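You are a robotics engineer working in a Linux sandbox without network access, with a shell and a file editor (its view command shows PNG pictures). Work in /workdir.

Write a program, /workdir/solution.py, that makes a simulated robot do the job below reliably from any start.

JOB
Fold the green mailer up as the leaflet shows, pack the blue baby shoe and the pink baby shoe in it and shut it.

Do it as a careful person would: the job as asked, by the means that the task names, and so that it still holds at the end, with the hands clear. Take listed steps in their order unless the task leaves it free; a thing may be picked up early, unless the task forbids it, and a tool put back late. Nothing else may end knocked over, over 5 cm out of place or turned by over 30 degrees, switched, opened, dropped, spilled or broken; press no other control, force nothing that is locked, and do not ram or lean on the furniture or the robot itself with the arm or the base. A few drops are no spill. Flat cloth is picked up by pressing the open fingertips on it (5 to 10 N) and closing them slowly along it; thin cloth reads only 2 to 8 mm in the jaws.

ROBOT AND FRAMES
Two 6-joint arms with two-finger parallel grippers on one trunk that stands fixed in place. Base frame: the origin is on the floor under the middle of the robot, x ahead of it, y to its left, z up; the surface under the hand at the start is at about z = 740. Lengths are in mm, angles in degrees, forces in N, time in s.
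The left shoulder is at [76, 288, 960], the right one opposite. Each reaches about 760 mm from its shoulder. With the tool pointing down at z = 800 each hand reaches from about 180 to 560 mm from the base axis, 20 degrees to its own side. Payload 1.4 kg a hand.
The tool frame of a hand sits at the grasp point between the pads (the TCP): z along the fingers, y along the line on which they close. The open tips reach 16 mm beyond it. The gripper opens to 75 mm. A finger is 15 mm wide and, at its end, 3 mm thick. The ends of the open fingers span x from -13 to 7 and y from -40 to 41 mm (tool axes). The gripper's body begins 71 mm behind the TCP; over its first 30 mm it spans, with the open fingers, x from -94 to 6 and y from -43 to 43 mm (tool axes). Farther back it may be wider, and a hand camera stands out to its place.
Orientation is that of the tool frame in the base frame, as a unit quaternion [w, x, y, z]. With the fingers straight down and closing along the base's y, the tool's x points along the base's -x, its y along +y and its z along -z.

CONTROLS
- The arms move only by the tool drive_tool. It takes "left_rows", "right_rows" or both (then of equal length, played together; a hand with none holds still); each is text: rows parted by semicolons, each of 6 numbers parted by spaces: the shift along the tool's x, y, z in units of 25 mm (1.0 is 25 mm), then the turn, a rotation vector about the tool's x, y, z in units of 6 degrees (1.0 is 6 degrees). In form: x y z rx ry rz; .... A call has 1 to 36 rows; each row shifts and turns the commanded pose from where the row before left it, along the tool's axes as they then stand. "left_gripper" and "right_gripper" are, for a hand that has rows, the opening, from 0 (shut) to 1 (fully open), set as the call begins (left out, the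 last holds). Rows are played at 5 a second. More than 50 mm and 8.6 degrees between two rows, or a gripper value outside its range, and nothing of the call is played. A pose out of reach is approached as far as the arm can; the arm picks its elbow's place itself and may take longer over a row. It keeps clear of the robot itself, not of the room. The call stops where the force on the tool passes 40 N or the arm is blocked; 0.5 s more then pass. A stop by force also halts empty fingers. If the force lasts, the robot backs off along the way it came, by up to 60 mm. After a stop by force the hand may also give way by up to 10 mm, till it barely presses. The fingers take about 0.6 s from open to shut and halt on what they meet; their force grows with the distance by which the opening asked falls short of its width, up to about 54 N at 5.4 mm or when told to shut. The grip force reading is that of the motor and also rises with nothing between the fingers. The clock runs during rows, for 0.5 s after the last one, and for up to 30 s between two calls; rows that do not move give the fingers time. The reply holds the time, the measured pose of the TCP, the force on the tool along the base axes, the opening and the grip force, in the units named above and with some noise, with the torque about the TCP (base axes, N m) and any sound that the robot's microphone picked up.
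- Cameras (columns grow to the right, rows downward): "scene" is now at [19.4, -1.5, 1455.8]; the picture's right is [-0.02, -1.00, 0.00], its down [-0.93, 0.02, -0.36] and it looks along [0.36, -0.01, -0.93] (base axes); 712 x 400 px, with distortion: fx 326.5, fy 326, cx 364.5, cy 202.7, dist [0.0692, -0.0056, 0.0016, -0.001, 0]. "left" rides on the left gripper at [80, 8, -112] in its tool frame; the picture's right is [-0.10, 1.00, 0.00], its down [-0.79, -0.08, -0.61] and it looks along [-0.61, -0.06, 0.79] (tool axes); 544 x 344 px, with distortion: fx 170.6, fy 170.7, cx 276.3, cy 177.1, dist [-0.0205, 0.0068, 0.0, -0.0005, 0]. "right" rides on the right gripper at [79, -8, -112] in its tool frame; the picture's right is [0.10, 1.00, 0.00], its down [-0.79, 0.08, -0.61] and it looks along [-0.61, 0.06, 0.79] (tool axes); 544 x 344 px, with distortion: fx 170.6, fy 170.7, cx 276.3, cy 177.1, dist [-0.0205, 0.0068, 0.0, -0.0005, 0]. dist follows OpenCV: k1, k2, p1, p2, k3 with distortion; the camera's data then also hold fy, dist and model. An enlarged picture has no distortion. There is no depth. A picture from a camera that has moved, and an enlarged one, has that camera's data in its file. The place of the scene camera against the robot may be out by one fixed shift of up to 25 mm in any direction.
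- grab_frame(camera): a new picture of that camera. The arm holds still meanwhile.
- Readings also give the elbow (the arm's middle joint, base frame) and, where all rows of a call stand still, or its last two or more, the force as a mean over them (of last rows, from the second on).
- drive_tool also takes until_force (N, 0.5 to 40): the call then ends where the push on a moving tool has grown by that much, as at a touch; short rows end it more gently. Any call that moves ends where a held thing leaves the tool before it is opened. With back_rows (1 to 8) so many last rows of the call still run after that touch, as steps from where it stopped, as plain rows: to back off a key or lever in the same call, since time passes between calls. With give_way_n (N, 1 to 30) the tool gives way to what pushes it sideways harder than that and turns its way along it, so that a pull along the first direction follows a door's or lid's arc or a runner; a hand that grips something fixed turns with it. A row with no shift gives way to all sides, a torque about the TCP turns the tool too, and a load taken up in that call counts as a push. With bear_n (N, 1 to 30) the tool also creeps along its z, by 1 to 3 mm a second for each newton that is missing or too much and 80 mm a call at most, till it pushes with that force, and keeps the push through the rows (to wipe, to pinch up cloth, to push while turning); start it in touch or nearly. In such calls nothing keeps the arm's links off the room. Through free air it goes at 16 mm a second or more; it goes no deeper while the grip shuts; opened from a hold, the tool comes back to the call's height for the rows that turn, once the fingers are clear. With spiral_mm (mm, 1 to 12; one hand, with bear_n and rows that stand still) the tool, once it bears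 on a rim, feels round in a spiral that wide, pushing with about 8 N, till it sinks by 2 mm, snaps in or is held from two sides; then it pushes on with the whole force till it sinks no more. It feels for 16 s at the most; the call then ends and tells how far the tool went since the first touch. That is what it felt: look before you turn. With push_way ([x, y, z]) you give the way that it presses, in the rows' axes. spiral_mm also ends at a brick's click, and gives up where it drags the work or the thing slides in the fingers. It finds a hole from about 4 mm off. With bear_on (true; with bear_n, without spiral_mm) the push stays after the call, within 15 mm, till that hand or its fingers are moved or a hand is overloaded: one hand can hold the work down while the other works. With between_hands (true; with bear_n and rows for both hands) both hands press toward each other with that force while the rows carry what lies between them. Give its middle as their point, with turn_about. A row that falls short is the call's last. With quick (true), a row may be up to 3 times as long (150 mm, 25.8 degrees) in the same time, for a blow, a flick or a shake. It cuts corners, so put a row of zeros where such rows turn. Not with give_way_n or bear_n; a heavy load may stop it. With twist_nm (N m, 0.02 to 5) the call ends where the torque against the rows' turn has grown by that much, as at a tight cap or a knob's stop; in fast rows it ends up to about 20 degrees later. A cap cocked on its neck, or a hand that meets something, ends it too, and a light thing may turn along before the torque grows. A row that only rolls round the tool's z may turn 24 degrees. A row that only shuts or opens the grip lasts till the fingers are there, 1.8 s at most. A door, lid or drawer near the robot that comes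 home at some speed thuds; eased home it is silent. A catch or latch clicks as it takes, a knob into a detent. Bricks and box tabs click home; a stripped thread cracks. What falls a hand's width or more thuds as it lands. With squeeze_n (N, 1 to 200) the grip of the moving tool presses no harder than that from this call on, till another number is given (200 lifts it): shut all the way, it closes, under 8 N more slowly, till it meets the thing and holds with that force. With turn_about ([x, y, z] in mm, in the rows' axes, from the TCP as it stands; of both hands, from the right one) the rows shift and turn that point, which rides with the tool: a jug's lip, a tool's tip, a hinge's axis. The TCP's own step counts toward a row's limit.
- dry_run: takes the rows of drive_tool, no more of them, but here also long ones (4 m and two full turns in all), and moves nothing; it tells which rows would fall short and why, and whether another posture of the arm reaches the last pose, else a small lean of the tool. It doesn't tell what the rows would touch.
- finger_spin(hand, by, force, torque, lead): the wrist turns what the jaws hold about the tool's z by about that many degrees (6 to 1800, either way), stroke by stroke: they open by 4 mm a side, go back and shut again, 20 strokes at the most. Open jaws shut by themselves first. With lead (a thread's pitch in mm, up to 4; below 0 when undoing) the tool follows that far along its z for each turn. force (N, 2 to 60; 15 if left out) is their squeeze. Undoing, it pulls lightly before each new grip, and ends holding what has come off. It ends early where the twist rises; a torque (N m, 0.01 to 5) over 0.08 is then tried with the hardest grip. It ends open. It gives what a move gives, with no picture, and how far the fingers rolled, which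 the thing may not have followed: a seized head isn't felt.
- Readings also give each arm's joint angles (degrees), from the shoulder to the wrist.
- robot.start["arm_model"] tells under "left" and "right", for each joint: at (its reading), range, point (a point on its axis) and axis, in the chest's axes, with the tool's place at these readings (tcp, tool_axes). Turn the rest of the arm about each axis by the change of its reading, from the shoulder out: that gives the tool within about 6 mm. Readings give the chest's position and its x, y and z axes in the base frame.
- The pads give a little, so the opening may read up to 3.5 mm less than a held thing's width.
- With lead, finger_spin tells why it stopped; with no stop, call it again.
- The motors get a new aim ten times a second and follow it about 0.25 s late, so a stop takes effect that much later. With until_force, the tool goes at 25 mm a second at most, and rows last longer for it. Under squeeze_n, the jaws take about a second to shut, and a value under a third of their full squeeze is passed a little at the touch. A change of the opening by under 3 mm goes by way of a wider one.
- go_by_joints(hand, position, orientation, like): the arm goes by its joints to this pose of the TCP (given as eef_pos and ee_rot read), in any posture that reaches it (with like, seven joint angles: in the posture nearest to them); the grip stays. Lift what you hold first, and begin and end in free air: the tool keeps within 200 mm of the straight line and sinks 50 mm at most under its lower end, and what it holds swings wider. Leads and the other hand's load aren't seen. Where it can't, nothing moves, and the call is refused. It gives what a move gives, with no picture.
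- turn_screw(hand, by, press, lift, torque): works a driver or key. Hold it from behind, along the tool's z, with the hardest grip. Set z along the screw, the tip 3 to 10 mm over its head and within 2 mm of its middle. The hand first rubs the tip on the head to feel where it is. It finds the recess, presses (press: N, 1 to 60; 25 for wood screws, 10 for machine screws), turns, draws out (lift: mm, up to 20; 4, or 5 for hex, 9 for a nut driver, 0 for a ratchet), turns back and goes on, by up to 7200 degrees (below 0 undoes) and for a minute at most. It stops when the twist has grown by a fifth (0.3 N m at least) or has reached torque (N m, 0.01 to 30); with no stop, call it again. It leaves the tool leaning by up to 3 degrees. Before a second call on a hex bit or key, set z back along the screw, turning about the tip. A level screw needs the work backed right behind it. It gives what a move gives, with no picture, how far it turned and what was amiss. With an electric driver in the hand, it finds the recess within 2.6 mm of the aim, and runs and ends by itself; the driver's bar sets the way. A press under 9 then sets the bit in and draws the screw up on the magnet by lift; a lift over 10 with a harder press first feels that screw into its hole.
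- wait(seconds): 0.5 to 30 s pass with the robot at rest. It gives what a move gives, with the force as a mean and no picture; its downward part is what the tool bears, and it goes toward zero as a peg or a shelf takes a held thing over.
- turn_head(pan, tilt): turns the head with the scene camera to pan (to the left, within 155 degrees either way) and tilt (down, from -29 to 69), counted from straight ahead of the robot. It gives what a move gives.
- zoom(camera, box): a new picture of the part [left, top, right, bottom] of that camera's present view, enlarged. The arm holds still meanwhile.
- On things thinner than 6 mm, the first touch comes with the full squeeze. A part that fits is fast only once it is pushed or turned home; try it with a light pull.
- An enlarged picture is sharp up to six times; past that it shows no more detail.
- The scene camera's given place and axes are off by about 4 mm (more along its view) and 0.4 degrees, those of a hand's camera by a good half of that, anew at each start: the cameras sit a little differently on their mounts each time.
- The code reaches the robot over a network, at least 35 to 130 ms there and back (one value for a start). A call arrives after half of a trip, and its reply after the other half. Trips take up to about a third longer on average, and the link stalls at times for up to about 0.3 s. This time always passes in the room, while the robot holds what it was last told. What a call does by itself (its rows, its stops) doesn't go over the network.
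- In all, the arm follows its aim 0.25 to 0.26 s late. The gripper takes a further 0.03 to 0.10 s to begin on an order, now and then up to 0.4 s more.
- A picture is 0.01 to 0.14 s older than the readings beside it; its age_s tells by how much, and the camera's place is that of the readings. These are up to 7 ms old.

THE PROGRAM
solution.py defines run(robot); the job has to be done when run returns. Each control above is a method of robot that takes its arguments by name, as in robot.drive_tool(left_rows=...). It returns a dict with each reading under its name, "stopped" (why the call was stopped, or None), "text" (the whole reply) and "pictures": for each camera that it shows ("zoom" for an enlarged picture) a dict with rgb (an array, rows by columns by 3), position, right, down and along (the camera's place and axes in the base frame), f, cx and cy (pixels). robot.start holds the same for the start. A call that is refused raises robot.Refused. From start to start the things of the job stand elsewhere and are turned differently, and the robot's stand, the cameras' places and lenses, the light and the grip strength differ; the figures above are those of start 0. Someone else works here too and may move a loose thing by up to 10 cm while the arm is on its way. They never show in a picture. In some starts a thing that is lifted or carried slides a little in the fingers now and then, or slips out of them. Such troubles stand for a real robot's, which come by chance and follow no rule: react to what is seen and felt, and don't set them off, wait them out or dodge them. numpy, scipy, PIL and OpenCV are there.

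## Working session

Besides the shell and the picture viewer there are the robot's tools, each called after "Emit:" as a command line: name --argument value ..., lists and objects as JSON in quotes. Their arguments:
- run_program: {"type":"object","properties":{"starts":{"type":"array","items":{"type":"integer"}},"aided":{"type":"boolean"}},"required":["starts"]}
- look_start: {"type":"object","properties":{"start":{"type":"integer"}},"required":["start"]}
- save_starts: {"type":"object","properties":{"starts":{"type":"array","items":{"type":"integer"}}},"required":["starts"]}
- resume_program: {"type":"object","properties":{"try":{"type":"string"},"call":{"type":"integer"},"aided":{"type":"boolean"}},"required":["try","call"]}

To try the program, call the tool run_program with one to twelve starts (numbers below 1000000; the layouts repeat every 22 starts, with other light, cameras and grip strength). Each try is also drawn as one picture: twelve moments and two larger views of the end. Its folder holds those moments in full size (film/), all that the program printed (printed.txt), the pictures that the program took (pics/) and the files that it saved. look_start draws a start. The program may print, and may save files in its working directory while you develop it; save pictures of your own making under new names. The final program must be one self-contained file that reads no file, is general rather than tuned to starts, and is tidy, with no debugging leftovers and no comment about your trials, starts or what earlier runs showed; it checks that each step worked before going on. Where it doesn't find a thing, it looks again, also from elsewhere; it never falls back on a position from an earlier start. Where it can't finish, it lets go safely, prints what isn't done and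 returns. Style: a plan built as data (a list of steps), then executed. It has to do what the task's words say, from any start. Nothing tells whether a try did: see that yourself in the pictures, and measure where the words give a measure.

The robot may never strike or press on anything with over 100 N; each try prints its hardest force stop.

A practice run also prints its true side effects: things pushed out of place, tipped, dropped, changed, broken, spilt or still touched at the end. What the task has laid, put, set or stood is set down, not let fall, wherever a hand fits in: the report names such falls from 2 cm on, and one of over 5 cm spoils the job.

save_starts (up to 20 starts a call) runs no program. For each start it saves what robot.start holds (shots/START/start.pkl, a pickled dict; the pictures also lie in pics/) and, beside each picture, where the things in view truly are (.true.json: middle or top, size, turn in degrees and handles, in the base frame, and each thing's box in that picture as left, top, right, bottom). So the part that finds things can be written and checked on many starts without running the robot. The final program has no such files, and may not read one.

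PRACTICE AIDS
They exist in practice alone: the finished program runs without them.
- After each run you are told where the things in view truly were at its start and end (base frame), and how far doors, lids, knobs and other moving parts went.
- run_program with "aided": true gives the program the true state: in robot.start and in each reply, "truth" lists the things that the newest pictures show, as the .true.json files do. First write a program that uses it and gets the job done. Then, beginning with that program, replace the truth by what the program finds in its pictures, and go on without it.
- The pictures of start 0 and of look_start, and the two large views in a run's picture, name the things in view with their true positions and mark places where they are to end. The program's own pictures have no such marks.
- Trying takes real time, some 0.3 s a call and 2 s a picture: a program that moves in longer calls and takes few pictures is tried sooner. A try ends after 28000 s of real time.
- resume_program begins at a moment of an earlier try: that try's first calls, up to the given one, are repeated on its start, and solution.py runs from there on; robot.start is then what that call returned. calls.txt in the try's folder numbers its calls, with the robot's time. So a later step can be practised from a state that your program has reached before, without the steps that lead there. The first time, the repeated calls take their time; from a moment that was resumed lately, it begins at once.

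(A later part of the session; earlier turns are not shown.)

```bash
cd /workdir/dev; cat p0.py p1.py p2.py
```

```text
"""Folds the green mailer, packs both baby shoes in it and shuts it."""
import re
from collections import namedtuple
from contextlib import suppress
from copy import copy
from functools import cached_property
from itertools import product

import cv2
import numpy as np
from scipy import ndimage
from scipy.optimize import least_squares, minimize
from scipy.spatial.distance import cdist
from scipy.spatial.transform import Rotation

TABLE_Z = 740.0
U, V, Z = np.eye(3)


class Failed(Exception):
    """A step did not reach its goal."""


class Slipped(Failed):
    """What the jaws had between them has left them."""

    def __init__(self, row):
        super().__init__("the thing slipped out of the fingers")
        self.row = row


# ---------------------------------------------------------------- geometry

def vec(*values):
    return np.array(values, float)


def unit(v):
    return np.asarray(v, float) / np.linalg.norm(v)


def sin(deg):
    return np.sin(np.radians(deg))


def cos(deg):
    return np.cos(np.radians(deg))


def wrap(deg):
    return (deg + 180) % 360 - 180


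def turn(axis, deg):
    x, y, z = unit(axis)
    k = np.array([[0, -z, y], [z, 0, -x], [-y, x, 0]])
    return np.eye(3) + sin(deg) * k + (1 - cos(deg)) * k @ k


def rotvec(matrix):
    return Rotation.from_matrix(matrix).as_rotvec()


def rotmat(vector):
    return Rotation.from_rotvec(vector).as_matrix()


def grip_axes(along, camera):
    """Tool axes with the fingers pointing `along` and the hand's camera on the side `camera`."""
    z = unit(along)
    x = unit(camera - np.dot(camera, z) * z)
    return np.column_stack([x, np.cross(z, x), z])


def tool(lean, toward, camera):
    """Tool axes: the fingers lean from straight down toward one azimuth, the camera stands toward another."""
    return turn([sin(toward), -cos(toward), 0], lean) @ grip_axes(-Z, vec(cos(camera), sin(camera), 0))


def steps(first, last, pitch):
    return np.linspace(first, last, int(np.ceil(abs(last - first) / pitch)) + 1)


# ---------------------------------------------------------------- the mailer
# Mailer frame: origin under the middle of the base, u to the right, v toward the lid, z up.

CARD = 2.6
Panel = namedtuple("Panel", "parent hinge out outline")


def both_halves(half):
    return half + [(-u, v) for u, v in half[::-1]]


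def cut_blank():
    """The panels of the flat blank: each one's parent, a point of its crease, the way out from it and its outline."""
    ear = [(84.2, 67), (139.5, 67), (143.5, 71), (143.5, 118.3), (119, 132), (84.2, 134.3)]
    wing = [(77, 138), (86, 139.5), (97, 144.5), (108, 152), (119, 163), (130, 177), (139.5, 191.5), (139.5, 230),
            (77, 253)]
    panels = {
        "base": (None, (0, 0), V, both_halves([(87.6, -63.7), (87.6, 63.7)])),
        "front": ("base", (0, -63.7), -V, both_halves([(5, -126), (11, -136), (84.2, -136), (84.2, -63.7)])),
        "back": ("base", (0, 63.7), V, both_halves([(84.2, 63.7), (84.2, 136)])),
        "lid": ("back", (0, 136), V, both_halves([(77, 136), (77, 259)])),
        "tuck": ("lid", (0, 259), V, both_halves([(71.7, 259), (71.7, 303), (70, 311), (66, 318), (59, 323), (50, 325)])),
    }
    for name, side in (("right", 1), ("left", -1)):
        for part, parent, outline in (
                ("front ear", "front", [(u, -v) for u, v in ear[::-1]]),
                ("back ear", "back", ear),
                ("wing", "lid", wing),
                ("outer", "base", [(87.6, -65), (160.6, -65), (160.6, 65), (87.6, 65)]),
                ("top", name + " outer", [(160.6, -61), (166.6, -61), (166.6, 61), (160.6, 61)]),
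                ("inner", name + " top", [(166.6, -61), (236.8, -57.5), (236.8, 57.5), (166.6, 61)])):
            panels[f"{name} {part}"] = (parent, (side * outline[0][0], 0), side * U,
                                        [(side * u, v) for u, v in outline[::side]])
    return {name: Panel(parent, vec(*hinge, CARD / 2), out, np.array([(u, v, CARD / 2) for u, v in outline]))
            for name, (parent, hinge, out, outline) in panels.items()}


PANELS = cut_blank()


def draw_blank():
    """A map of the flat blank, two cells to the mm, that holds the index of the panel in each cell."""
    cells = np.full((1400, 1400), -1, np.int16)
    for index, panel in enumerate(PANELS.values()):
        cv2.fillPoly(cells, [np.round(panel.outline[:, 1::-1] * 2 + 700).astype(np.int32)], index)
    return cells


BLANK = draw_blank()


def panel_at(points):
    cell = np.clip(points[..., :2] * 2 + 700.5, 0, 1399).astype(int)
    return BLANK[cell[..., 0], cell[..., 1]]


Rim = namedtuple("Rim", "panel at along out crease")


def trace_rims(pitch=5):
    """Points on the outlines of all panels, the ways along and out there, and the crease that runs there, if any."""
    found = []
    for index, panel in enumerate(PANELS.values()):
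        for a, b in zip(panel.outline, np.roll(panel.outline, -1, 0)):
            count = int(np.linalg.norm(b - a) / pitch)
            found += [(index, a + (b - a) * (k + 0.5) / count, unit(b - a)) for k in range(count)]
    index, at, along = map(np.array, zip(*found))
    out = np.cross(along, Z)
    neighbour = panel_at(at + out)
    return Rim(index, at, along, out, np.where(neighbour < 0, -1, np.maximum(index, neighbour)))


RIMS = trace_rims()


def carried_by(name):
    """A panel and all those that hang on it."""
    return [name] + [other for child, panel in PANELS.items() if panel.parent == name for other in carried_by(child)]


class Mailer:
    """Where the mailer lies (base frame) and how far each crease is folded."""

    def __init__(self, x, y, yaw, folds=()):
        self.x, self.y, self.yaw = x, y, yaw
        self.origin, self.axes = vec(x, y, TABLE_Z), turn(Z, yaw)
        self.folds = {**dict.fromkeys(PANELS, 0.0), **dict(folds)}

    def changed(self, shift=(0, 0, 0), folds=()):
        return Mailer(self.x + shift[0], self.y + shift[1], self.yaw + shift[2], {**self.folds, **dict(folds)})

    @cached_property
    def placements(self):
        """For each panel, the turn and shift that take it from the flat blank to the base frame."""
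        placed = {None: (self.axes, self.origin)}
        for name, panel in PANELS.items():
            rot, shift = placed[panel.parent]
            fold = turn(vec(panel.out[1], -panel.out[0], 0), self.folds[name])
            placed[name] = rot @ fold, shift + rot @ (panel.hinge - fold @ panel.hinge)
        del placed[None]
        return placed

    @cached_property
    def stacked(self):
        return [np.array(column) for column in zip(*self.placements.values())]

    def place(self, panel, points):
        """Takes points of the flat blank, each on the panel with the given index, to the base frame."""
        rots, shifts = self.stacked
        return np.einsum("nij,nj->ni", rots[panel], points) + shifts[panel]

    def hits(self, eye, points):
        """For each point, how far along the line from the eye to it the first panel lies (1 is at the point)."""
        rots, shifts = self.stacked
        starts, rays = (eye - shifts)[:, None] @ rots, (points - eye) @ rots
        shares = (CARD / 2 - starts[..., 2]) / (rays[..., 2] + 1e-9)
        hit = panel_at(starts + shares[..., None] * rays) == np.arange(len(PANELS))[:, None]
        return np.where(hit & (shares > 0), shares, np.inf).min(0)

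    def edges(self, eye):
        """The cuts and the sharp creases that show from the eye, on the card's faces toward it."""
        rots, shifts = self.stacked
        facing = np.sign(((eye - shifts) * rots[:, :, 2]).sum(1) - CARD / 2)
        rim = select(RIMS, np.abs([*self.folds.values(), 90])[RIMS.crease] > 25)
        rim = rim._replace(at=rim.at + facing[rim.panel, None] * CARD / 2 * Z)
        return select(rim, self.hits(eye, self.place(rim.panel, rim.at)) > 0.995)

    def outline(self, eye, names=PANELS):
        """The edges of the named panels that stand out against the table."""
        rim = self.edges(eye)
        beyond = [self.hits(eye, self.place(rim.panel, rim.at + gap * rim.out)) for gap in (2.5, 7)]
        return select(rim, np.isinf(beyond).all(0) & np.isin(list(PANELS), list(names))[rim.panel])


def select(columns, which):
    return type(columns)(*(column[which] for column in columns))


# ---------------------------------------------------------------- arms

JOINTS = [0, 1, 3, 4, 5, 6]
JOINT_STIFFNESS = vec(200, 200, 200, 28, 13, 8)  # N m per radian

FULL_OPENING = 75.0
SHUT_TIP = vec(-1, 0, 16)

# A point of a path: where the working point of the hand is, the tool's axes and the force that it bears with.
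Way = namedtuple("Way", "at axes force", defaults=(None, np.zeros(3)))


class Chain:
    """The kinematics of one arm, in the base frame."""

    def __init__(self, model, chest):
        self.zero = np.array(model["at"], float)[JOINTS]
        self.limits = np.array(model["range"], float)[JOINTS]
        self.points = np.array(model["point"], float)[JOINTS] + chest
        self.axes = np.array(model["axis"], float)[JOINTS]
        self.axes /= np.linalg.norm(self.axes, axis=1)[:, None]
        self.tcp = np.array(model["tcp"], float) + chest
        self.tool = Rotation.from_matrix(np.array(model["tool_axes"], float).T).as_matrix()

    def amended(self, errors):
        """The chain with these errors: six joint offsets, the foot's shift and tilt, and the two long links' lengths."""
        chain, tilt = copy(self), rotmat(np.radians([*errors[9:11], 0]))
        points = np.vstack([self.points, self.tcp])
        for joint, more in zip((2, 3), errors[11:13]):
            points[joint:] += more * unit(self.points[joint] - self.points[joint - 1])
        points = (points - points[0]) @ tilt.T + points[0] + errors[6:9]
        chain.zero, chain.points, chain.tcp = self.zero - errors[:6], points[:6], points[6]
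        chain.axes, chain.tool = self.axes @ tilt.T, tilt @ self.tool
        return chain

    def forward(self, q):
        rot, shift, points, axes = np.eye(3), np.zeros(3), [], []
        for angle, axis, point in zip(q - self.zero, self.axes, self.points):
            points.append(rot @ point + shift)
            axes.append(rot @ axis)
            step = turn(axis, angle)
            shift = shift + rot @ (point - step @ point)
            rot = rot @ step
        return rot @ self.tcp + shift, rot @ self.tool, np.array(points), np.array(axes)

    def inverse(self, at, axes, q):
        """The joint angles of a pose, and how many degrees they stay inside their limits."""
        for _ in range(40):
            tcp, rot, points, joint_axes = self.forward(q)
            miss = np.r_[at - tcp, 150 * rotvec(axes @ rot.T)]
            if np.abs(miss).max() < 0.05:
                break
            jac = np.r_[np.cross(joint_axes, tcp - points).T, 150 * joint_axes.T]
            change = np.degrees(np.linalg.solve(jac.T @ jac + 25 * np.eye(6), jac.T @ miss))
            q = q + change * min(1, 20 / np.abs(change).max())
            q[2] = max(q[2], -10)
        if np.abs(miss).max() > 1:
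            return q, -99.0
        return q, min((q - self.limits[:, 0]).min(), (self.limits[:, 1] - q).min())


class Arm:
    """One arm. Its paths are given in its own view of the mailer frame, where u counts toward its own side."""
    load = None
    squeezing = False

    def __init__(self, start, name):
        self.name, self.side = name, 1 if name == "right" else -1
        self.mirror = np.diag([self.side, 1, 1.0])
        self.tool_mirror = np.diag([1, self.side, 1.0])
        self.chain = self.true_chain = Chain(start["arm_model"][name], vec(*start["chest position"]))
        self.errors = np.zeros(19)  # those of the chain, then the shift and turn of the camera on its mount
        self.tip = SHUT_TIP
        self.read(start)
        self.start_over()

    def read(self, reply):
        w, x, y, z = reply[self.name + "_ee_rot"]
        self.reading = vec(*reply[self.name + "_eef_pos"]), Rotation.from_quat([x, y, z, w]).as_matrix()
        self.angles = self.chain.inverse(*self.reading, vec(*reply[self.name + "_joint angles"])[JOINTS])[0]
        self.force = vec(*reply[self.name + "_wrist_force"])
        self.opening = float(reply[self.name + "_gripper_width"])

    def start_over(self):
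        """Takes the measured pose for the commanded one."""
        self.told, self.told_angles, self.bias = self.reading, self.angles, np.zeros(3)
        self.aim = Way(*self.actual())

    def actual(self):
        tcp, axes = self.true_chain.forward(self.angles)[:2]
        return tcp + axes @ self.tip, axes

    def allow_for(self, errors):
        self.errors, self.true_chain = errors, self.chain.amended(errors)
        tcp, axes = self.true_chain.forward(self.told_angles)[:2]
        self.aim = Way(tcp + axes @ self.tip, axes)

    def margin(self, at, axes):
        """How many degrees the joints stay inside their limits with the shut fingertips at a pose."""
        return self.true_chain.inverse(at - axes @ SHUT_TIP, axes, self.chain.zero)[1]

    def work_with(self, tip):
        """Makes another point of the hand the one that paths move."""
        tip = self.tool_mirror @ tip
        self.aim = self.aim._replace(at=self.aim.at + self.aim.axes @ (tip - self.tip))
        self.tip = tip

    def row_to(self, way):
        """The row that takes the hand to a way point (base frame), allowing for the arm's errors and its give."""
        at = way.at + self.bias
        q, margin = self.true_chain.inverse(at - way.axes @ self.tip, way.axes, self.told_angles)
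        _, _, points, axes = self.true_chain.forward(q)
        torques = np.cross(axes, at - points) @ way.force / 1000
        goal, goal_axes = self.chain.forward(q + np.degrees(torques / JOINT_STIFFNESS))[:2]
        if margin < 0:
            raise Failed(f"the {self.name} hand cannot reach {np.round(way.at)}")
        at, axes = self.told
        self.told, self.told_angles = (goal, goal_axes), q
        return np.r_[axes.T @ (goal - at) / 25, np.degrees(rotvec(axes.T @ goal_axes)) / 6]


def tip_corner(arm):
    """How far the fingertip's lowest corner lies under its middle."""
    return np.abs(arm.aim.axes[2]) @ [6, 3, 0]


class Hands:
    """Moves the two arms along paths given in the mailer frame."""

    def __init__(self, robot):
        self.robot = robot
        self.left, self.right = Arm(robot.start, "left"), Arm(robot.start, "right")
        self.both = self.left, self.right
        self.frame = Mailer(390, 0, -90)
        self.heard = ""

    def other(self, arm):
        return self.left if arm is self.right else self.right

    def to_base(self, arm, way, axes):
        way = way if isinstance(way, Way) else Way(way)
        rot = self.frame.axes @ arm.mirror
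        axes = axes if way.axes is None else rot @ way.axes @ arm.tool_mirror
        return Way(self.frame.origin + rot @ np.asarray(way.at, float), axes, rot @ np.asarray(way.force, float))

    def own(self, arm, point):
        return arm.mirror @ self.frame.axes.T @ (point - self.frame.origin)

    def where(self, arm):
        return self.own(arm, arm.actual()[0])

    def aimed(self, arm):
        return self.own(arm, arm.aim.at)

    def felt(self, arm):
        return arm.mirror @ self.frame.axes.T @ arm.force

    def move(self, arm, *path, opening=None, **how):
        self.move_together({arm: path}, {} if opening is None else {arm: opening}, **how)

    def move_together(self, paths, openings=None, **how):
        aims = {}
        for arm, path in paths.items():
            aims[arm] = [arm.aim]
            for way in path:
                aims[arm].append(self.to_base(arm, way, aims[arm][-1].axes))
        self.follow(aims, openings, **how)

    def follow(self, aims, openings=None, pace=30, rest=0, **extra):
        """Plays way points (base frame) at so many mm a row, all arms in step, then `rest` still rows."""
        ways = {arm: [] for arm in aims}
        for k in range(1, max(map(len, aims.values()))):
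            legs = {arm: (aim[min(k, len(aim)) - 1], aim[min(k, len(aim) - 1)]) for arm, aim in aims.items()}
            count = 1 + int(max(max(np.linalg.norm(b.at - a.at) / pace, np.linalg.norm(b.force - a.force) / 3,
                                    np.degrees(np.linalg.norm(rotvec(a.axes.T @ b.axes))) / 7) for a, b in legs.values()))
            for arm, (a, b) in legs.items():
                swing = rotvec(a.axes.T @ b.axes)
                ways[arm] += [Way(a.at + t * (b.at - a.at), a.axes @ rotmat(t * swing), a.force + t * (b.force - a.force))
                              for t in np.arange(1, count + 1) / count]
        before = {arm: (arm.told, arm.told_angles) for arm in aims}
        try:
            rows = {arm: [arm.row_to(way) for way in ways[arm]] + [np.zeros(6)] * rest for arm in aims}
        except Failed:
            for arm in aims:
                arm.told, arm.told_angles = before[arm]
            raise
        for arm in aims:
            arm.aim = aims[arm][-1]
        extra.update({arm.name + "_gripper": width / FULL_OPENING for arm, width in (openings or {}).items()})
        for k in range(0, max(map(len, rows.values())), 36):
            biases = {arm: arm.bias for arm in aims}
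            try:
                self.drive({arm: part[k:k + 36] for arm, part in rows.items()}, extra)
            except Slipped as slip:
                if any(arm.load for arm in aims):
                    raise
                left = {arm: ways[arm][min(k + slip.row, len(ways[arm])) - 1:] for arm in aims}
                for arm in aims:
                    arm.bias = biases[arm]
                return self.follow({arm: [arm.aim._replace(force=left[arm][0].force)] + left[arm] for arm in aims},
                                   None, pace + 0.1, rest, **extra)

    def drive(self, rows, extra):
        texts = {arm.name + "_rows": ";".join(" ".join(f"{x:.4f}" for x in row) for row in part)
                 for arm, part in rows.items()}
        reply = self.robot.drive_tool(**texts, **extra)
        self.take(reply)
        short = [line for line in reply["text"].splitlines() if "out of reach" in line]
        if reply["stopped"] or short:
            for arm in rows:
                arm.start_over()
            why = reply["stopped"] or short[0]
            if "left the tool" in why:
                row = re.search(r"row (\d+)", why)
                raise Slipped(int(row[1]) if row else 36)
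            raise Failed(f"a move was cut short ({why})")

    def grip(self, arm, opening, rows=5, newtons=200):
        arm.squeezing = newtons < 200
        self.follow({arm: [arm.aim] * 2}, {arm: opening}, rest=rows - 1, squeeze_n=newtons)

    def wait(self, seconds):
        self.take(self.robot.wait(seconds=seconds))

    def take(self, reply):
        for arm in self.both:
            arm.read(reply)
        self.heard += "".join(line for line in reply["text"].splitlines() if "sound" in line or "heard" in line)

    def settle(self, *arms, within=0.8, tries=3):
        """Works off what the joints' friction leaves between the aim and the hand."""
        for _ in range(tries):
            misses = {arm: arm.actual()[0] - arm.aim.at for arm in arms}
            if max(np.abs(miss).max() for miss in misses.values()) < within:
                break
            for arm, miss in misses.items():
                arm.bias = np.clip(arm.bias - 0.9 * miss, -15, 15)
            self.follow({arm: [arm.aim] * 2 for arm in arms}, rest=1)

    def travel(self, arm, *path, **how):
        """A move through free air, which needs none of the last pose's corrections."""
        arm.bias = np.zeros(3)
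        self.move(arm, *path, **how)

    def touch(self, arm, at):
        """Sets the hand down near a point; returns the height at which it just touches, or 0 beyond the table."""
        at = at + tip_corner(arm) * Z
        self.move(arm, at + 8 * Z, pace=15, rest=2)
        self.settle(arm, within=1.2, tries=2)
        for height in (2, -2, -6, -10, -14):
            self.move(arm, at + height * Z, pace=4, rest=2)
            if arm.force[2] > 3.5:
                return self.where(arm)[2] + (arm.force[2] - 2) / 7.5
        return 0

    def press(self, points, newtons, brace=(0, 0, 0)):
        """Bears down with shut fingertips on a point for each arm, and sideways with the force `brace`."""
        points = {arm: at + tip_corner(arm) * Z for arm, at in points.items()}
        self.move_together({arm: [at - Z] for arm, at in points.items()}, pace=3, rest=1)
        asked = dict.fromkeys(points, 0)
        for _ in range(4):
            for arm in points:
                asked[arm] += min(0.6 * (newtons - arm.force[2]), 10)
            self.move_together({arm: [Way(at - Z, None, brace - asked[arm] * Z)] for arm, at in points.items()},
                               pace=3, rest=1)
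            if min(arm.force[2] for arm in points) > 0.85 * newtons:
                return
```

```bash
cd /workdir/dev; cat p3.py p4.py p5.py
```

```text
# ---------------------------------------------------------------- pictures

CARD_TINT = vec(0.63, -0.06)  # log(green / red) and log(green / blue) of the card, less those of the table
Edges = namedtuple("Edges", "panel at pixels normals")


class Picture:
    """A picture with its camera's place (base frame)."""

    def __init__(self, shot, wood=None):
        self.rgb = shot["rgb"].astype(np.float32)
        self.eye = vec(*shot["position"])
        self.axes = Rotation.from_matrix(np.array([shot["right"], shot["down"], shot["along"]], float).T).as_matrix()
        self.focal = vec(shot["f"], shot.get("fy") or shot["f"])
        self.centre = vec(shot["cx"], shot["cy"])
        self.dist = np.zeros(5) if shot.get("dist") is None else vec(*shot["dist"])
        self.size = vec(*self.rgb.shape[1::-1])
        self.logs = np.log(cv2.GaussianBlur(self.rgb, (0, 0), 0.8) + 4)
        tint = self.logs[..., [1]] - self.logs[..., [0, 2]]
        woody = (tint[..., 0] < -0.08) & (tint[..., 1] > 0.15) & (tint[..., 1] < 0.6)
        self.wood = np.median(tint[woody], 0) if woody.mean() > 0.05 else vec(-0.2, 0.32) if wood is None else wood
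        self.tint = (tint - self.wood).astype(np.float32)
        self.green = cv2.GaussianBlur(self.rgb[..., 1] - float(np.exp(self.wood[0])) * self.rgb[..., 0], (0, 0), 0.6)

    def project(self, points):
        local = (points - self.eye) @ self.axes
        depth = np.maximum(local[..., 2], 1e-3)
        x, y = np.clip(local[..., 0] / depth, -2.5, 2.5), np.clip(local[..., 1] / depth, -2.5, 2.5)
        k1, k2, p1, p2, k3 = self.dist
        r2 = x * x + y * y
        k = 1 + r2 * (k1 + r2 * (k2 + r2 * k3))
        bent = [x * k + 2 * p1 * x * y + p2 * (r2 + 2 * x * x), y * k + p1 * (r2 + 2 * y * y) + 2 * p2 * x * y]
        return self.centre + self.focal * np.stack(bent, -1)

    def shows(self, pixels, margin=2):
        return ((pixels > margin) & (pixels < self.size - 1 - margin)).all(-1)

    def sample(self, image, pixels):
        flat = pixels.reshape(-1, 2)
        padded = np.pad(flat, ((0, -len(flat) % 1024), (0, 0))).reshape(-1, 1024, 2).astype(np.float32)
        values = cv2.remap(image, padded, None, cv2.INTER_LINEAR, borderMode=cv2.BORDER_REPLICATE)
        return values.reshape(-1, *image.shape[2:])[:len(flat)].reshape(*pixels.shape[:-1], *image.shape[2:])

    def seen_from(self, eye, axes):
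        moved = copy(self)
        moved.eye, moved.axes = eye, axes
        return moved

    def across(self, mailer, rim):
        """Where rim points show, the direction across the rim in the picture, and the pixels that a mm makes there."""
        at, ahead, beyond = (mailer.place(rim.panel, rim.at + step) for step in (0, rim.along, rim.out))
        pixels = self.project(at)
        normal = (self.project(ahead) - pixels)[:, ::-1] * [1, -1]
        normal /= np.linalg.norm(normal, axis=1)[:, None] + 1e-9
        normal *= np.where(((self.project(beyond) - pixels) * normal).sum(1) < 0, -1, 1)[:, None]
        return pixels, normal, self.focal[0] / np.maximum((at - self.eye) @ self.axes[:, 2], 100)

    def find_edges(self, mailer, rim, reach):
        """Seeks, across each rim point and up to `reach` mm off, where card ends and table begins."""
        pixels, normal, scale = self.across(mailer, rim)
        span = int(reach * scale.max(initial=0)) + 4
        offsets = np.arange(-span, span + 0.1, 0.5)
        probes = pixels[:, None] + normal[:, None] * offsets[:, None]
        green, tint = self.sample(self.green, probes), self.sample(self.tint, probes)
        edge = is_card(tint[:, :-12]) & is_table(tint[:, 12:]) & self.shows(probes[:, :-12]) & self.shows(probes[:, 12:])
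        edge &= np.abs(offsets[6:-6]) < reach * scale[:, None] + 1
        first = ((green[:, 4:-8] - green[:, 8:-4] + 1) * edge).argmax(1)
        rows = np.arange(len(pixels))
        slope = green[rows[:, None], first[:, None] + np.arange(13)]
        level = (slope[:, 0] + slope[:, -1]) / 2
        last = np.clip((slope < level[:, None]).argmax(1), 1, 12)
        high, low = slope[rows, last - 1], slope[rows, last]
        offset = offsets[first] + 0.5 * (last - 1 + np.clip((high - level) / np.maximum(high - low, 1e-6), 0, 1))
        found = Edges(rim.panel, rim.at, pixels + normal * offset[:, None], normal / scale[:, None])
        return select(found, edge[rows, first])

    def misses(self, mailer, edges):
        """How many mm the mailer's rims lie off the edges that were found for them."""
        return ((self.project(mailer.place(edges.panel, edges.at)) - edges.pixels) * edges.normals).sum(1)

    def agreement(self, mailer):
        """The length of edge that the mailer explains in the picture, less that which it wrongly expects."""
        pixels, normal, scale = self.across(mailer, mailer.edges(self.eye))
        probes = pixels[:, None] + normal[:, None] * vec(-2.2, -1.2, 0, 1.2, 2.2)[:, None]
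        tint, light = self.sample(self.tint, probes), self.sample(self.logs, probes)[..., 1]
        change = np.hypot(1.5 * (tint[:, :3, 0] - tint[:, 2:, 0]), light[:, :3] - light[:, 2:]) * [0.8, 1, 0.9]
        gain = np.tanh(change.max(1) / 0.3) * is_card(tint).any(1) - 0.35 * (is_card(tint) | is_table(tint)).all(1)
        crowd = np.maximum(1 - cdist(pixels, pixels) / (5 * np.median(scale)), 0).sum(1)
        return (gain * self.shows(pixels) / crowd).sum()


def is_card(tint):
    return (np.abs(tint[..., 0] - CARD_TINT[0]) < 0.24) & (np.abs(tint[..., 1] - CARD_TINT[1]) < 0.2)


def is_table(tint):
    return (np.abs(tint[..., 0]) < 0.11) & (np.abs(tint[..., 1]) < 0.14)


def fit(scenes, spreads, reaches, names=PANELS, start=0):
    """The values, each within about its spread, for which the mailers lie best on the edges in their pictures.

    scenes(values) gives pairs of a picture and a mailer.
    """
    def misses(scaled):
        found = np.concatenate([picture.misses(mailer, seen)
                                for (picture, mailer), seen in zip(scenes(scaled * spreads), edges)]) / tolerance
        return np.r_[0.6 * np.sign(found) * np.sqrt(np.log1p(found ** 2)), scaled]

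    scaled = start / spreads
    for reach in reaches:
        tolerance = max(reach / 4, 1.5)
        edges = [picture.find_edges(mailer, mailer.outline(picture.eye, names), reach)
                 for picture, mailer in scenes(scaled * spreads)]
        scaled = least_squares(misses, scaled, method="lm", ftol=2e-3, max_nfev=8 * len(scaled) + 8).x
    return scaled * spreads


class TopView:
    """The table as a picture shows it, laid out on a grid of the base frame."""
    CELL = 4.0
    XS, YS = np.arange(40, 1000, CELL), np.arange(-800, 800, CELL)
    POINTS = np.stack(np.meshgrid(XS, YS, [TABLE_Z], indexing="ij"), -1)[:, :, 0]

    def __init__(self, picture):
        pixels = picture.project(self.POINTS)
        self.eye = picture.eye
        self.seen = picture.shows(pixels)
        self.tint = picture.sample(picture.tint, pixels)
        self.card, self.table = is_card(self.tint) & self.seen, is_table(self.tint) & self.seen

    @classmethod
    def stamp(cls, mailer, eye=vec(0, 0, 1e6), half=125):
        """What the mailer hides of the table from an eye, as a mask around the cell of its origin."""
        mask = np.zeros((2 * half + 1,) * 2, np.uint8)
        for name, (rot, shift) in mailer.placements.items():
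            rays = PANELS[name].outline @ rot.T + shift - eye
            corners = (eye + rays * (TABLE_Z - eye[2]) / rays[:, 2:] - mailer.origin)[:, 1::-1] / cls.CELL + half
            cv2.fillPoly(mask, [np.round(corners * 16).astype(np.int32)], 1, shift=4)
        return mask

    @staticmethod
    def overlap(field, stamp):
        return cv2.filter2D(field.astype(np.float32), -1, stamp.astype(np.float32), borderType=cv2.BORDER_CONSTANT)

    def find(self, mailer, turns, within):
        """The mailer, shifted and turned so that it covers most card and least table."""
        field, best = self.card * 1.0 - self.table, (-np.inf,)
        far = np.linalg.norm(self.POINTS - mailer.origin, axis=-1) > within
        for swing in turns:
            scores = self.overlap(field, self.stamp(mailer.changed((0, 0, swing)), self.eye))
            scores[far] = -np.inf
            i, j = np.unravel_index(scores.argmax(), scores.shape)
            best = max(best, (scores[i, j], self.XS[i] - mailer.x, self.YS[j] - mailer.y, swing))
        return mailer.changed(best[1:])


def measure(picture, mailer, doubts):
    """The mailer as the picture shows it. doubts gives the least and the greatest angle of creases that may have moved."""
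    def scan(mailer, name):
        length = np.ptp(np.vstack([PANELS[part].outline for part in carried_by(name)]) @ PANELS[name].out)
        options = [mailer.changed(folds={name: angle}) for angle in steps(*doubts[name], 190 / length)]
        return max([mailer] + options, key=lambda option: picture.agreement(option) + (option is mailer))

    def settle(mailer, reaches, names):
        def moved(values):
            return mailer.changed(values[:3], {name: mailer.folds[name] + more for name, more in zip(loose, values[3:])})
        loose = [name for name in names if name in doubts or name == "back"]
        return moved(fit(lambda values: [(picture, moved(values))], vec(20, 20, 6, *[1.5] * len(loose)), reaches, names))

    sure = set(PANELS) - {part for name in doubts for part in carried_by(name)}
    starts = mailer, TopView(picture).find(mailer, range(-12, 13, 4), 120)
    mailer = max([settle(start, (20, 10, 5), sure) for start in starts], key=picture.agreement)
    for _ in range(2):
        for name in doubts:
            mailer = scan(mailer, name)
        mailer = settle(mailer, (5, 3), PANELS)
    return mailer


# ---------------------------------------------------------------- shoes

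Shoe = namedtuple("Shoe", "colour at heading")


def shoe_ring(middle, length, width, height):
    around = np.arange(0, 360, 20)
    return np.column_stack([middle + length * cos(around), width * np.cbrt(sin(around)) * np.abs(sin(around)) ** 0.4,
                            np.full(len(around), height)])


# Points on a shoe, the toe toward +x: the sole's foot and rim, the collar, the instep and the toe cap.
SHOE_HULL = np.vstack([shoe_ring(*ring) for ring in (
    (0, 54, 22, 3), (0, 55, 22, 14), (-33, 20, 14, 52), (0, 15, 14, 47), (32, 16, 14, 28))])


def is_shoe(tint):
    return (tint[..., 1] < -0.17) & (tint[..., 0] < 0.45)


def redness(tint):
    return tint[..., 1] - tint[..., 0]


def shoe_outline(picture, x, y, heading):
    """Evenly spaced pixels round a shoe's silhouette, and the step of a mm outward at each."""
    at = vec(x, y, TABLE_Z)
    hull = cv2.convexHull(picture.project(SHOE_HULL @ turn(Z, heading).T + at).astype(np.float32))[:, 0]
    hull = np.vstack([hull, hull[:1]])
    run = np.r_[0, np.cumsum(np.linalg.norm(np.diff(hull, axis=0), axis=1))]
    pixels = np.column_stack([np.interp(np.arange(64) / 64 * run[-1], run, column) for column in hull.T])
    out = (np.roll(pixels, -1, 0) - np.roll(pixels, 1, 0))[:, ::-1] * [1, -1]
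    scale = picture.focal[0] / max((at - picture.eye) @ picture.axes[:, 2], 100)
    return pixels, out * scale / (np.linalg.norm(out, axis=1)[:, None] + 1e-9)


def fit_shoe(picture, near):
    """The shoe whose silhouette fits the picture best near a point, if any fits."""
    field = cv2.GaussianBlur(is_shoe(picture.tint).astype(np.float32), (0, 0), 1)
    gaps = vec(-14, -7, -2.5, 2.5, 7, 14)

    def misfit(pose):
        pixels, out = shoe_outline(picture, *pose)
        return 2 * (picture.sample(field, pixels[:, None] + out[:, None] * gaps[:, None]) * np.sign(gaps)).mean()

    def refine(start):
        return minimize(misfit, start, method="Nelder-Mead",
                        options=dict(initial_simplex=start + 8 * np.eye(4, 3), xatol=0.3, fatol=1e-3))

    starts = sorted((vec(near[0] + dx, near[1] + dy, heading) for dx in (-16, 0, 16) for dy in (-16, 0, 16)
                     for heading in range(0, 360, 20)), key=misfit)[:2]
    best = min((refine(start + flip * Z) for start in starts for flip in (0, 180)), key=lambda found: found.fun)
    inside = cv2.fillConvexPoly(np.zeros_like(field), shoe_outline(picture, *best.x)[0].astype(np.int32), 1) * field
    if best.fun > -0.55 or inside.max() < 0.9:
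        return None
    bluest, reddest = np.percentile(redness(picture.tint[inside > 0.5]), (5, 95))
    if reddest - bluest < 0.22:
        return None
    return Shoe("pink" if reddest + bluest > -0.88 else "blue", vec(*best.x[:2], TABLE_Z), best.x[2])


def shoe_spots(picture):
    """The places where the picture shows a motley patch of a shoe's size amid the table, the likeliest first."""
    top = TopView(picture)
    radius = np.hypot(*np.mgrid[-24:25, -24:25]) * top.CELL
    disc, ring = radius < 26, (radius > 72) & (radius < 96)
    patch = is_shoe(top.tint) & top.seen
    share, mean, square = (top.overlap(patch * redness(top.tint) ** power, disc / disc.sum()) + 1e-3 for power in range(3))
    motley = np.clip((square / share - (mean / share) ** 2) / 0.08 ** 2, 0, 1)
    scores = ndimage.gaussian_filter(share * motley * top.overlap(top.table | top.card, ring / ring.sum()), 3)
    peaks = (scores == ndimage.maximum_filter(scores, 21)) & (scores > 0.15)
    spots = top.POINTS[peaks][np.argsort(-scores[peaks])[:4]]
    return spots + (picture.eye - spots) * [1, 1, 0] * 25 / (picture.eye[2] - TABLE_Z)


# ---------------------------------------------------------------- looking

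ARM_DOUBTS = vec(1.5, 1.5, 1.5, 3, 3, 3, 20, 20, 5, 1, 1, 4, 4, 3, 3, 3, 0.3, 0.3, 0.3)
Sighting = namedtuple("Sighting", "picture angles edges")


def from_hand(arm, picture, angles, errors):
    """A hand camera's picture, with the camera where it truly stood if the arm has these errors."""
    read_at, read_axes = arm.chain.forward(angles)[:2]
    at, axes = arm.chain.amended(errors).forward(angles)[:2]
    return picture.seen_from(at + axes @ (read_axes.T @ (picture.eye - read_at) + errors[13:16]),
                             axes @ rotmat(np.radians(errors[16:])) @ read_axes.T @ picture.axes)


def blank_edges(picture, blank):
    """The edges of the flat blank in a picture whose camera's place is only roughly known."""
    def scenes(values):
        tilt = rotmat(np.radians(values[3:]))
        return [(picture.seen_from(rough.origin + tilt @ (picture.eye - rough.origin) + values[:3], tilt @ picture.axes), rough)]

    rough = TopView(picture).find(blank, range(-10, 11, 2), 90)
    [(placed, _)] = scenes(fit(scenes, vec(30, 30, 30, 6, 6, 6), (25, 12, 6, 4)))
    edges = placed.find_edges(rough, rough.outline(placed.eye), 4)
    return select(edges, np.abs(placed.misses(rough, edges)) < 2.5)


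def arm_errors(arm, sightings, blank):
    """The errors of an arm that best explain how its camera saw the blank, and each sighting's misfit in mm."""
    def misses(scaled):
        return [from_hand(arm, picture, angles, scaled * ARM_DOUBTS).misses(blank, edges)
                for picture, angles, edges in sightings]

    scaled = least_squares(lambda scaled: np.r_[np.concatenate(misses(scaled)) / 4, scaled], 0 * ARM_DOUBTS, ftol=1e-3).x
    return scaled * ARM_DOUBTS, [np.sqrt(np.mean(found ** 2)) for found in misses(scaled)]


class Eyes:
    """Takes the pictures. Places count as the scene camera sees them, once its height is set right."""

    def __init__(self, robot):
        self.robot = robot
        self.lift = 0.0
        self.wide = self.wood = None

    def from_head(self, shot):
        picture = Picture(shot, self.wood)
        return picture.seen_from(picture.eye + self.lift * Z, picture.axes)

    def overview(self):
        self.wide = self.from_head(self.robot.grab_frame(camera="scene")["pictures"]["scene"])
        self.wood = self.wide.wood
        return self.wide

    def close_up(self, points, margin):
        pixels = self.wide.project(np.vstack([points + margin * vec(x, y, 0) for x in (-1, 1) for y in (-1, 1)]))
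        box = np.clip([pixels.min(0), pixels.max(0)], 0, self.wide.size).astype(int).ravel().tolist()
        return self.from_head(self.robot.zoom(camera="scene", box=box)["pictures"]["zoom"])

    def hand_shot(self, arm):
        return Picture(self.robot.zoom(camera=arm.name, box=[40, 0, 504, 293])["pictures"]["zoom"])

    def hand_view(self, arm):
        return from_hand(arm, self.hand_shot(arm), arm.angles, arm.errors)

    def mailer_view(self, mailer):
        return self.close_up(mailer.place(RIMS.panel, RIMS.at), 70)

    def find_blank(self):
        """Finds the flat blank anywhere on the table, and sets the camera's height by the blank's size."""
        def scenes(values):
            return [(picture.seen_from(picture.eye + values[3] * Z, picture.axes), rough.changed(values[:3]))]

        rough = TopView(self.overview()).find(Mailer(450, 0, 0), range(-180, 180, 6), 400)
        picture = self.mailer_view(rough)
        values = fit(scenes, vec(20, 20, 6, 20), (25, 12, 6, 3))
        [(placed, blank)] = scenes(values)
        outline = blank.outline(placed.eye)
        if len(placed.find_edges(blank, outline, 3).at) < 0.45 * len(outline.at):
            raise Failed("the flat mailer is not in view")
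        self.lift += values[3]
        return blank

    def find_shoes(self, picture):
        """The shoes on the table by colour: sought in a wide picture, then each looked at closely."""
        found = {}
        for spot in shoe_spots(picture):
            shoe = len(found) < 2 and fit_shoe(self.close_up(spot[None], 120), spot)
            if shoe:
                found.setdefault(shoe.colour, shoe)
        return found


# ---------------------------------------------------------------- room on the table

MIDDLE = 65 * V  # the point of the blank that it takes least room to turn about
HOME = vec(390, 10)  # where both arms reach the mailer best
# Outlines in the mailer frame: where the hands come down to a shoe's height, and where they go at all.
LOW_ZONE = vec((235, -205), (305, -150), (335, -45), (305, 40), (285, 150), (90, 335), (-90, 335), (-280, 285),
               (-280, 100), (-335, -45), (-305, -150), (-235, -205))
HIGH_ZONE = vec((400, -100), (380, 100), (260, 135), (140, 230), (72, 320))


def along_outline(corners, pitch=12):
    return np.vstack([np.linspace(a, b, int(np.linalg.norm(b - a) / pitch) + 2) for a, b in zip(corners, corners[1:])])


def pose_of(mailer):
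    return vec(*(mailer.origin + mailer.axes @ MIDDLE)[:2], mailer.yaw)


def blank_at(pose):
    return Mailer(*(pose[:2] - (turn(Z, pose[2]) @ MIDDLE)[:2]), pose[2])


def shoe_axis(shoe):
    return shoe.at + np.outer([-33, 0, 33], turn(Z, shoe.heading) @ U)


class Room:
    """The table's edges and the things on it that have to stay where they are."""

    def __init__(self, picture, blank, shoes):
        top = TopView(picture)
        own = np.zeros(picture.rgb.shape[:2], np.float32)
        for shoe in shoes:
            pixels, out = shoe_outline(picture, *shoe.at[:2], shoe.heading)
            cv2.fillPoly(own, [(pixels + 16 * out).astype(np.int32)], 1)
        on_blank = ndimage.binary_dilation(panel_at((top.POINTS - blank.origin) @ blank.axes) >= 0, iterations=4)
        self.front = top.XS[(top.table[:, np.abs(top.YS + 50) < 380].mean(1) > 0.2).argmax()] - top.CELL / 2
        self.left = top.YS[top.table[(top.XS > self.front) & (top.XS < 650)].mean(0) > 0.3].max()
        taken = ~top.table & ~on_blank & (picture.sample(own, picture.project(top.POINTS)) == 0)
        taken &= (top.XS[:, None] > self.front + 16) & (top.YS < self.left - 16)
        self.gaps = self.gaps_to(ndimage.binary_opening(taken, iterations=2))

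    @staticmethod
    def gaps_to(taken):
        return (ndimage.distance_transform_edt(~taken) - ndimage.distance_transform_edt(taken)) * TopView.CELL

    @staticmethod
    def cells(points):
        cells = np.round((points[..., :2] - TopView.POINTS[0, 0, :2]) / TopView.CELL).astype(int)
        return tuple(np.moveaxis(np.clip(cells, 0, np.subtract(TopView.POINTS.shape[:2], 1)), -1, 0))

    def gap(self, points):
        return self.gaps[self.cells(points)].min()

    def work_place(self, home):
        """The place nearest to home that has room for the hands."""
        def cost(place):
            gap = self.gap(place.origin[:2] + along_outline(HIGH_ZONE) @ place.axes[:2, :2].T)
            return np.hypot(place.x - home[0], (place.y - home[1]) / 2) + 4 * max(0, 20 - gap)

        places = [Mailer(home[0] + dx, home[1] + dy, -90) for dx in range(-20, 1, 5) for dy in range(0, 71, 10)]
        return min(places, key=cost)

    @staticmethod
    def swept(route):
        """The points that the blank's rim passes on a route."""
        rim = RIMS.at[RIMS.crease < 0][::3] - MIDDLE
        poses = np.vstack([np.linspace(a, b, int(np.abs((b - a) / (20, 20, 5)).max()) + 2) for a, b in zip(route, route[1:])])
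        return np.vstack([rim[:, :2] @ turn(Z, pose[2])[:2, :2].T + pose[:2] for pose in poses])

    def route(self, blank, goal, shoes):
        """Poses that take the blank to a spot, turn it there and take it on to its goal, touching nothing."""
        def cost(route):
            points = self.swept(route)
            crossed = sum(cdist(points, shoe_axis(shoe)[:, :2]).min() < 40 for shoe in shoes)
            length = np.linalg.norm(np.diff(route, axis=0)[:, :2], axis=1).sum()
            return length + 120 * crossed + 30 * max(0, 20 - self.gap(points)) + 3 * max(0, self.front + 110 - route[1, 0])

        first, last = pose_of(blank), pose_of(goal)
        first[2] = last[2] - wrap(last[2] - first[2])
        spots = [first[:2], last[:2]] + [(x, y) for x in range(360, 500, 20) for y in range(-80, 160, 20)]
        return min((np.array([first, (*spot, first[2]), (*spot, last[2]), last]) for spot in spots), key=cost)

    def needed(self, route):
        """For each cell, how far it is from the room that the blank's route and the folding hands need."""
        goal, taken = blank_at(route[-1]), np.zeros(self.gaps.shape, np.uint8)
        cv2.fillPoly(taken, [np.column_stack(self.cells(goal.origin[:2] + LOW_ZONE @ goal.axes[:2, :2].T)[::-1])], 1)
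        taken[self.cells(self.swept(route))] = 1
        return self.gaps_to(ndimage.binary_fill_holes(ndimage.binary_closing(taken, iterations=4)))

    def free_spot(self, needed, shoe, others, foot):
        """The nearest spot where a shoe, pointing ahead or back, is out of the way and in easy reach of an arm's foot."""
        spots = TopView.POINTS[::2, ::2].reshape(-1, 3)
        ends = spots[:, None] + np.outer([-33, 0, 33], U)
        room = np.min([needed[self.cells(ends)].min(1) - 30, self.gaps[self.cells(ends)].min(1) - 65,
                       spots[:, 0] - self.front - 65, self.left - spots[:, 1] - 35,
                       130 - np.abs(np.linalg.norm((spots - foot)[:, :2], axis=1) - 310),
                       *(np.linalg.norm(spots - other.at, axis=1) - 130 for other in others)], 0)
        best = np.argmin(np.linalg.norm(spots - shoe.at, axis=1) + 8 * np.maximum(12 - room, 0))
        if room[best] < -10:
            raise Failed(f"there is no room to put the {shoe.colour} shoe aside")
        return spots[best]
```

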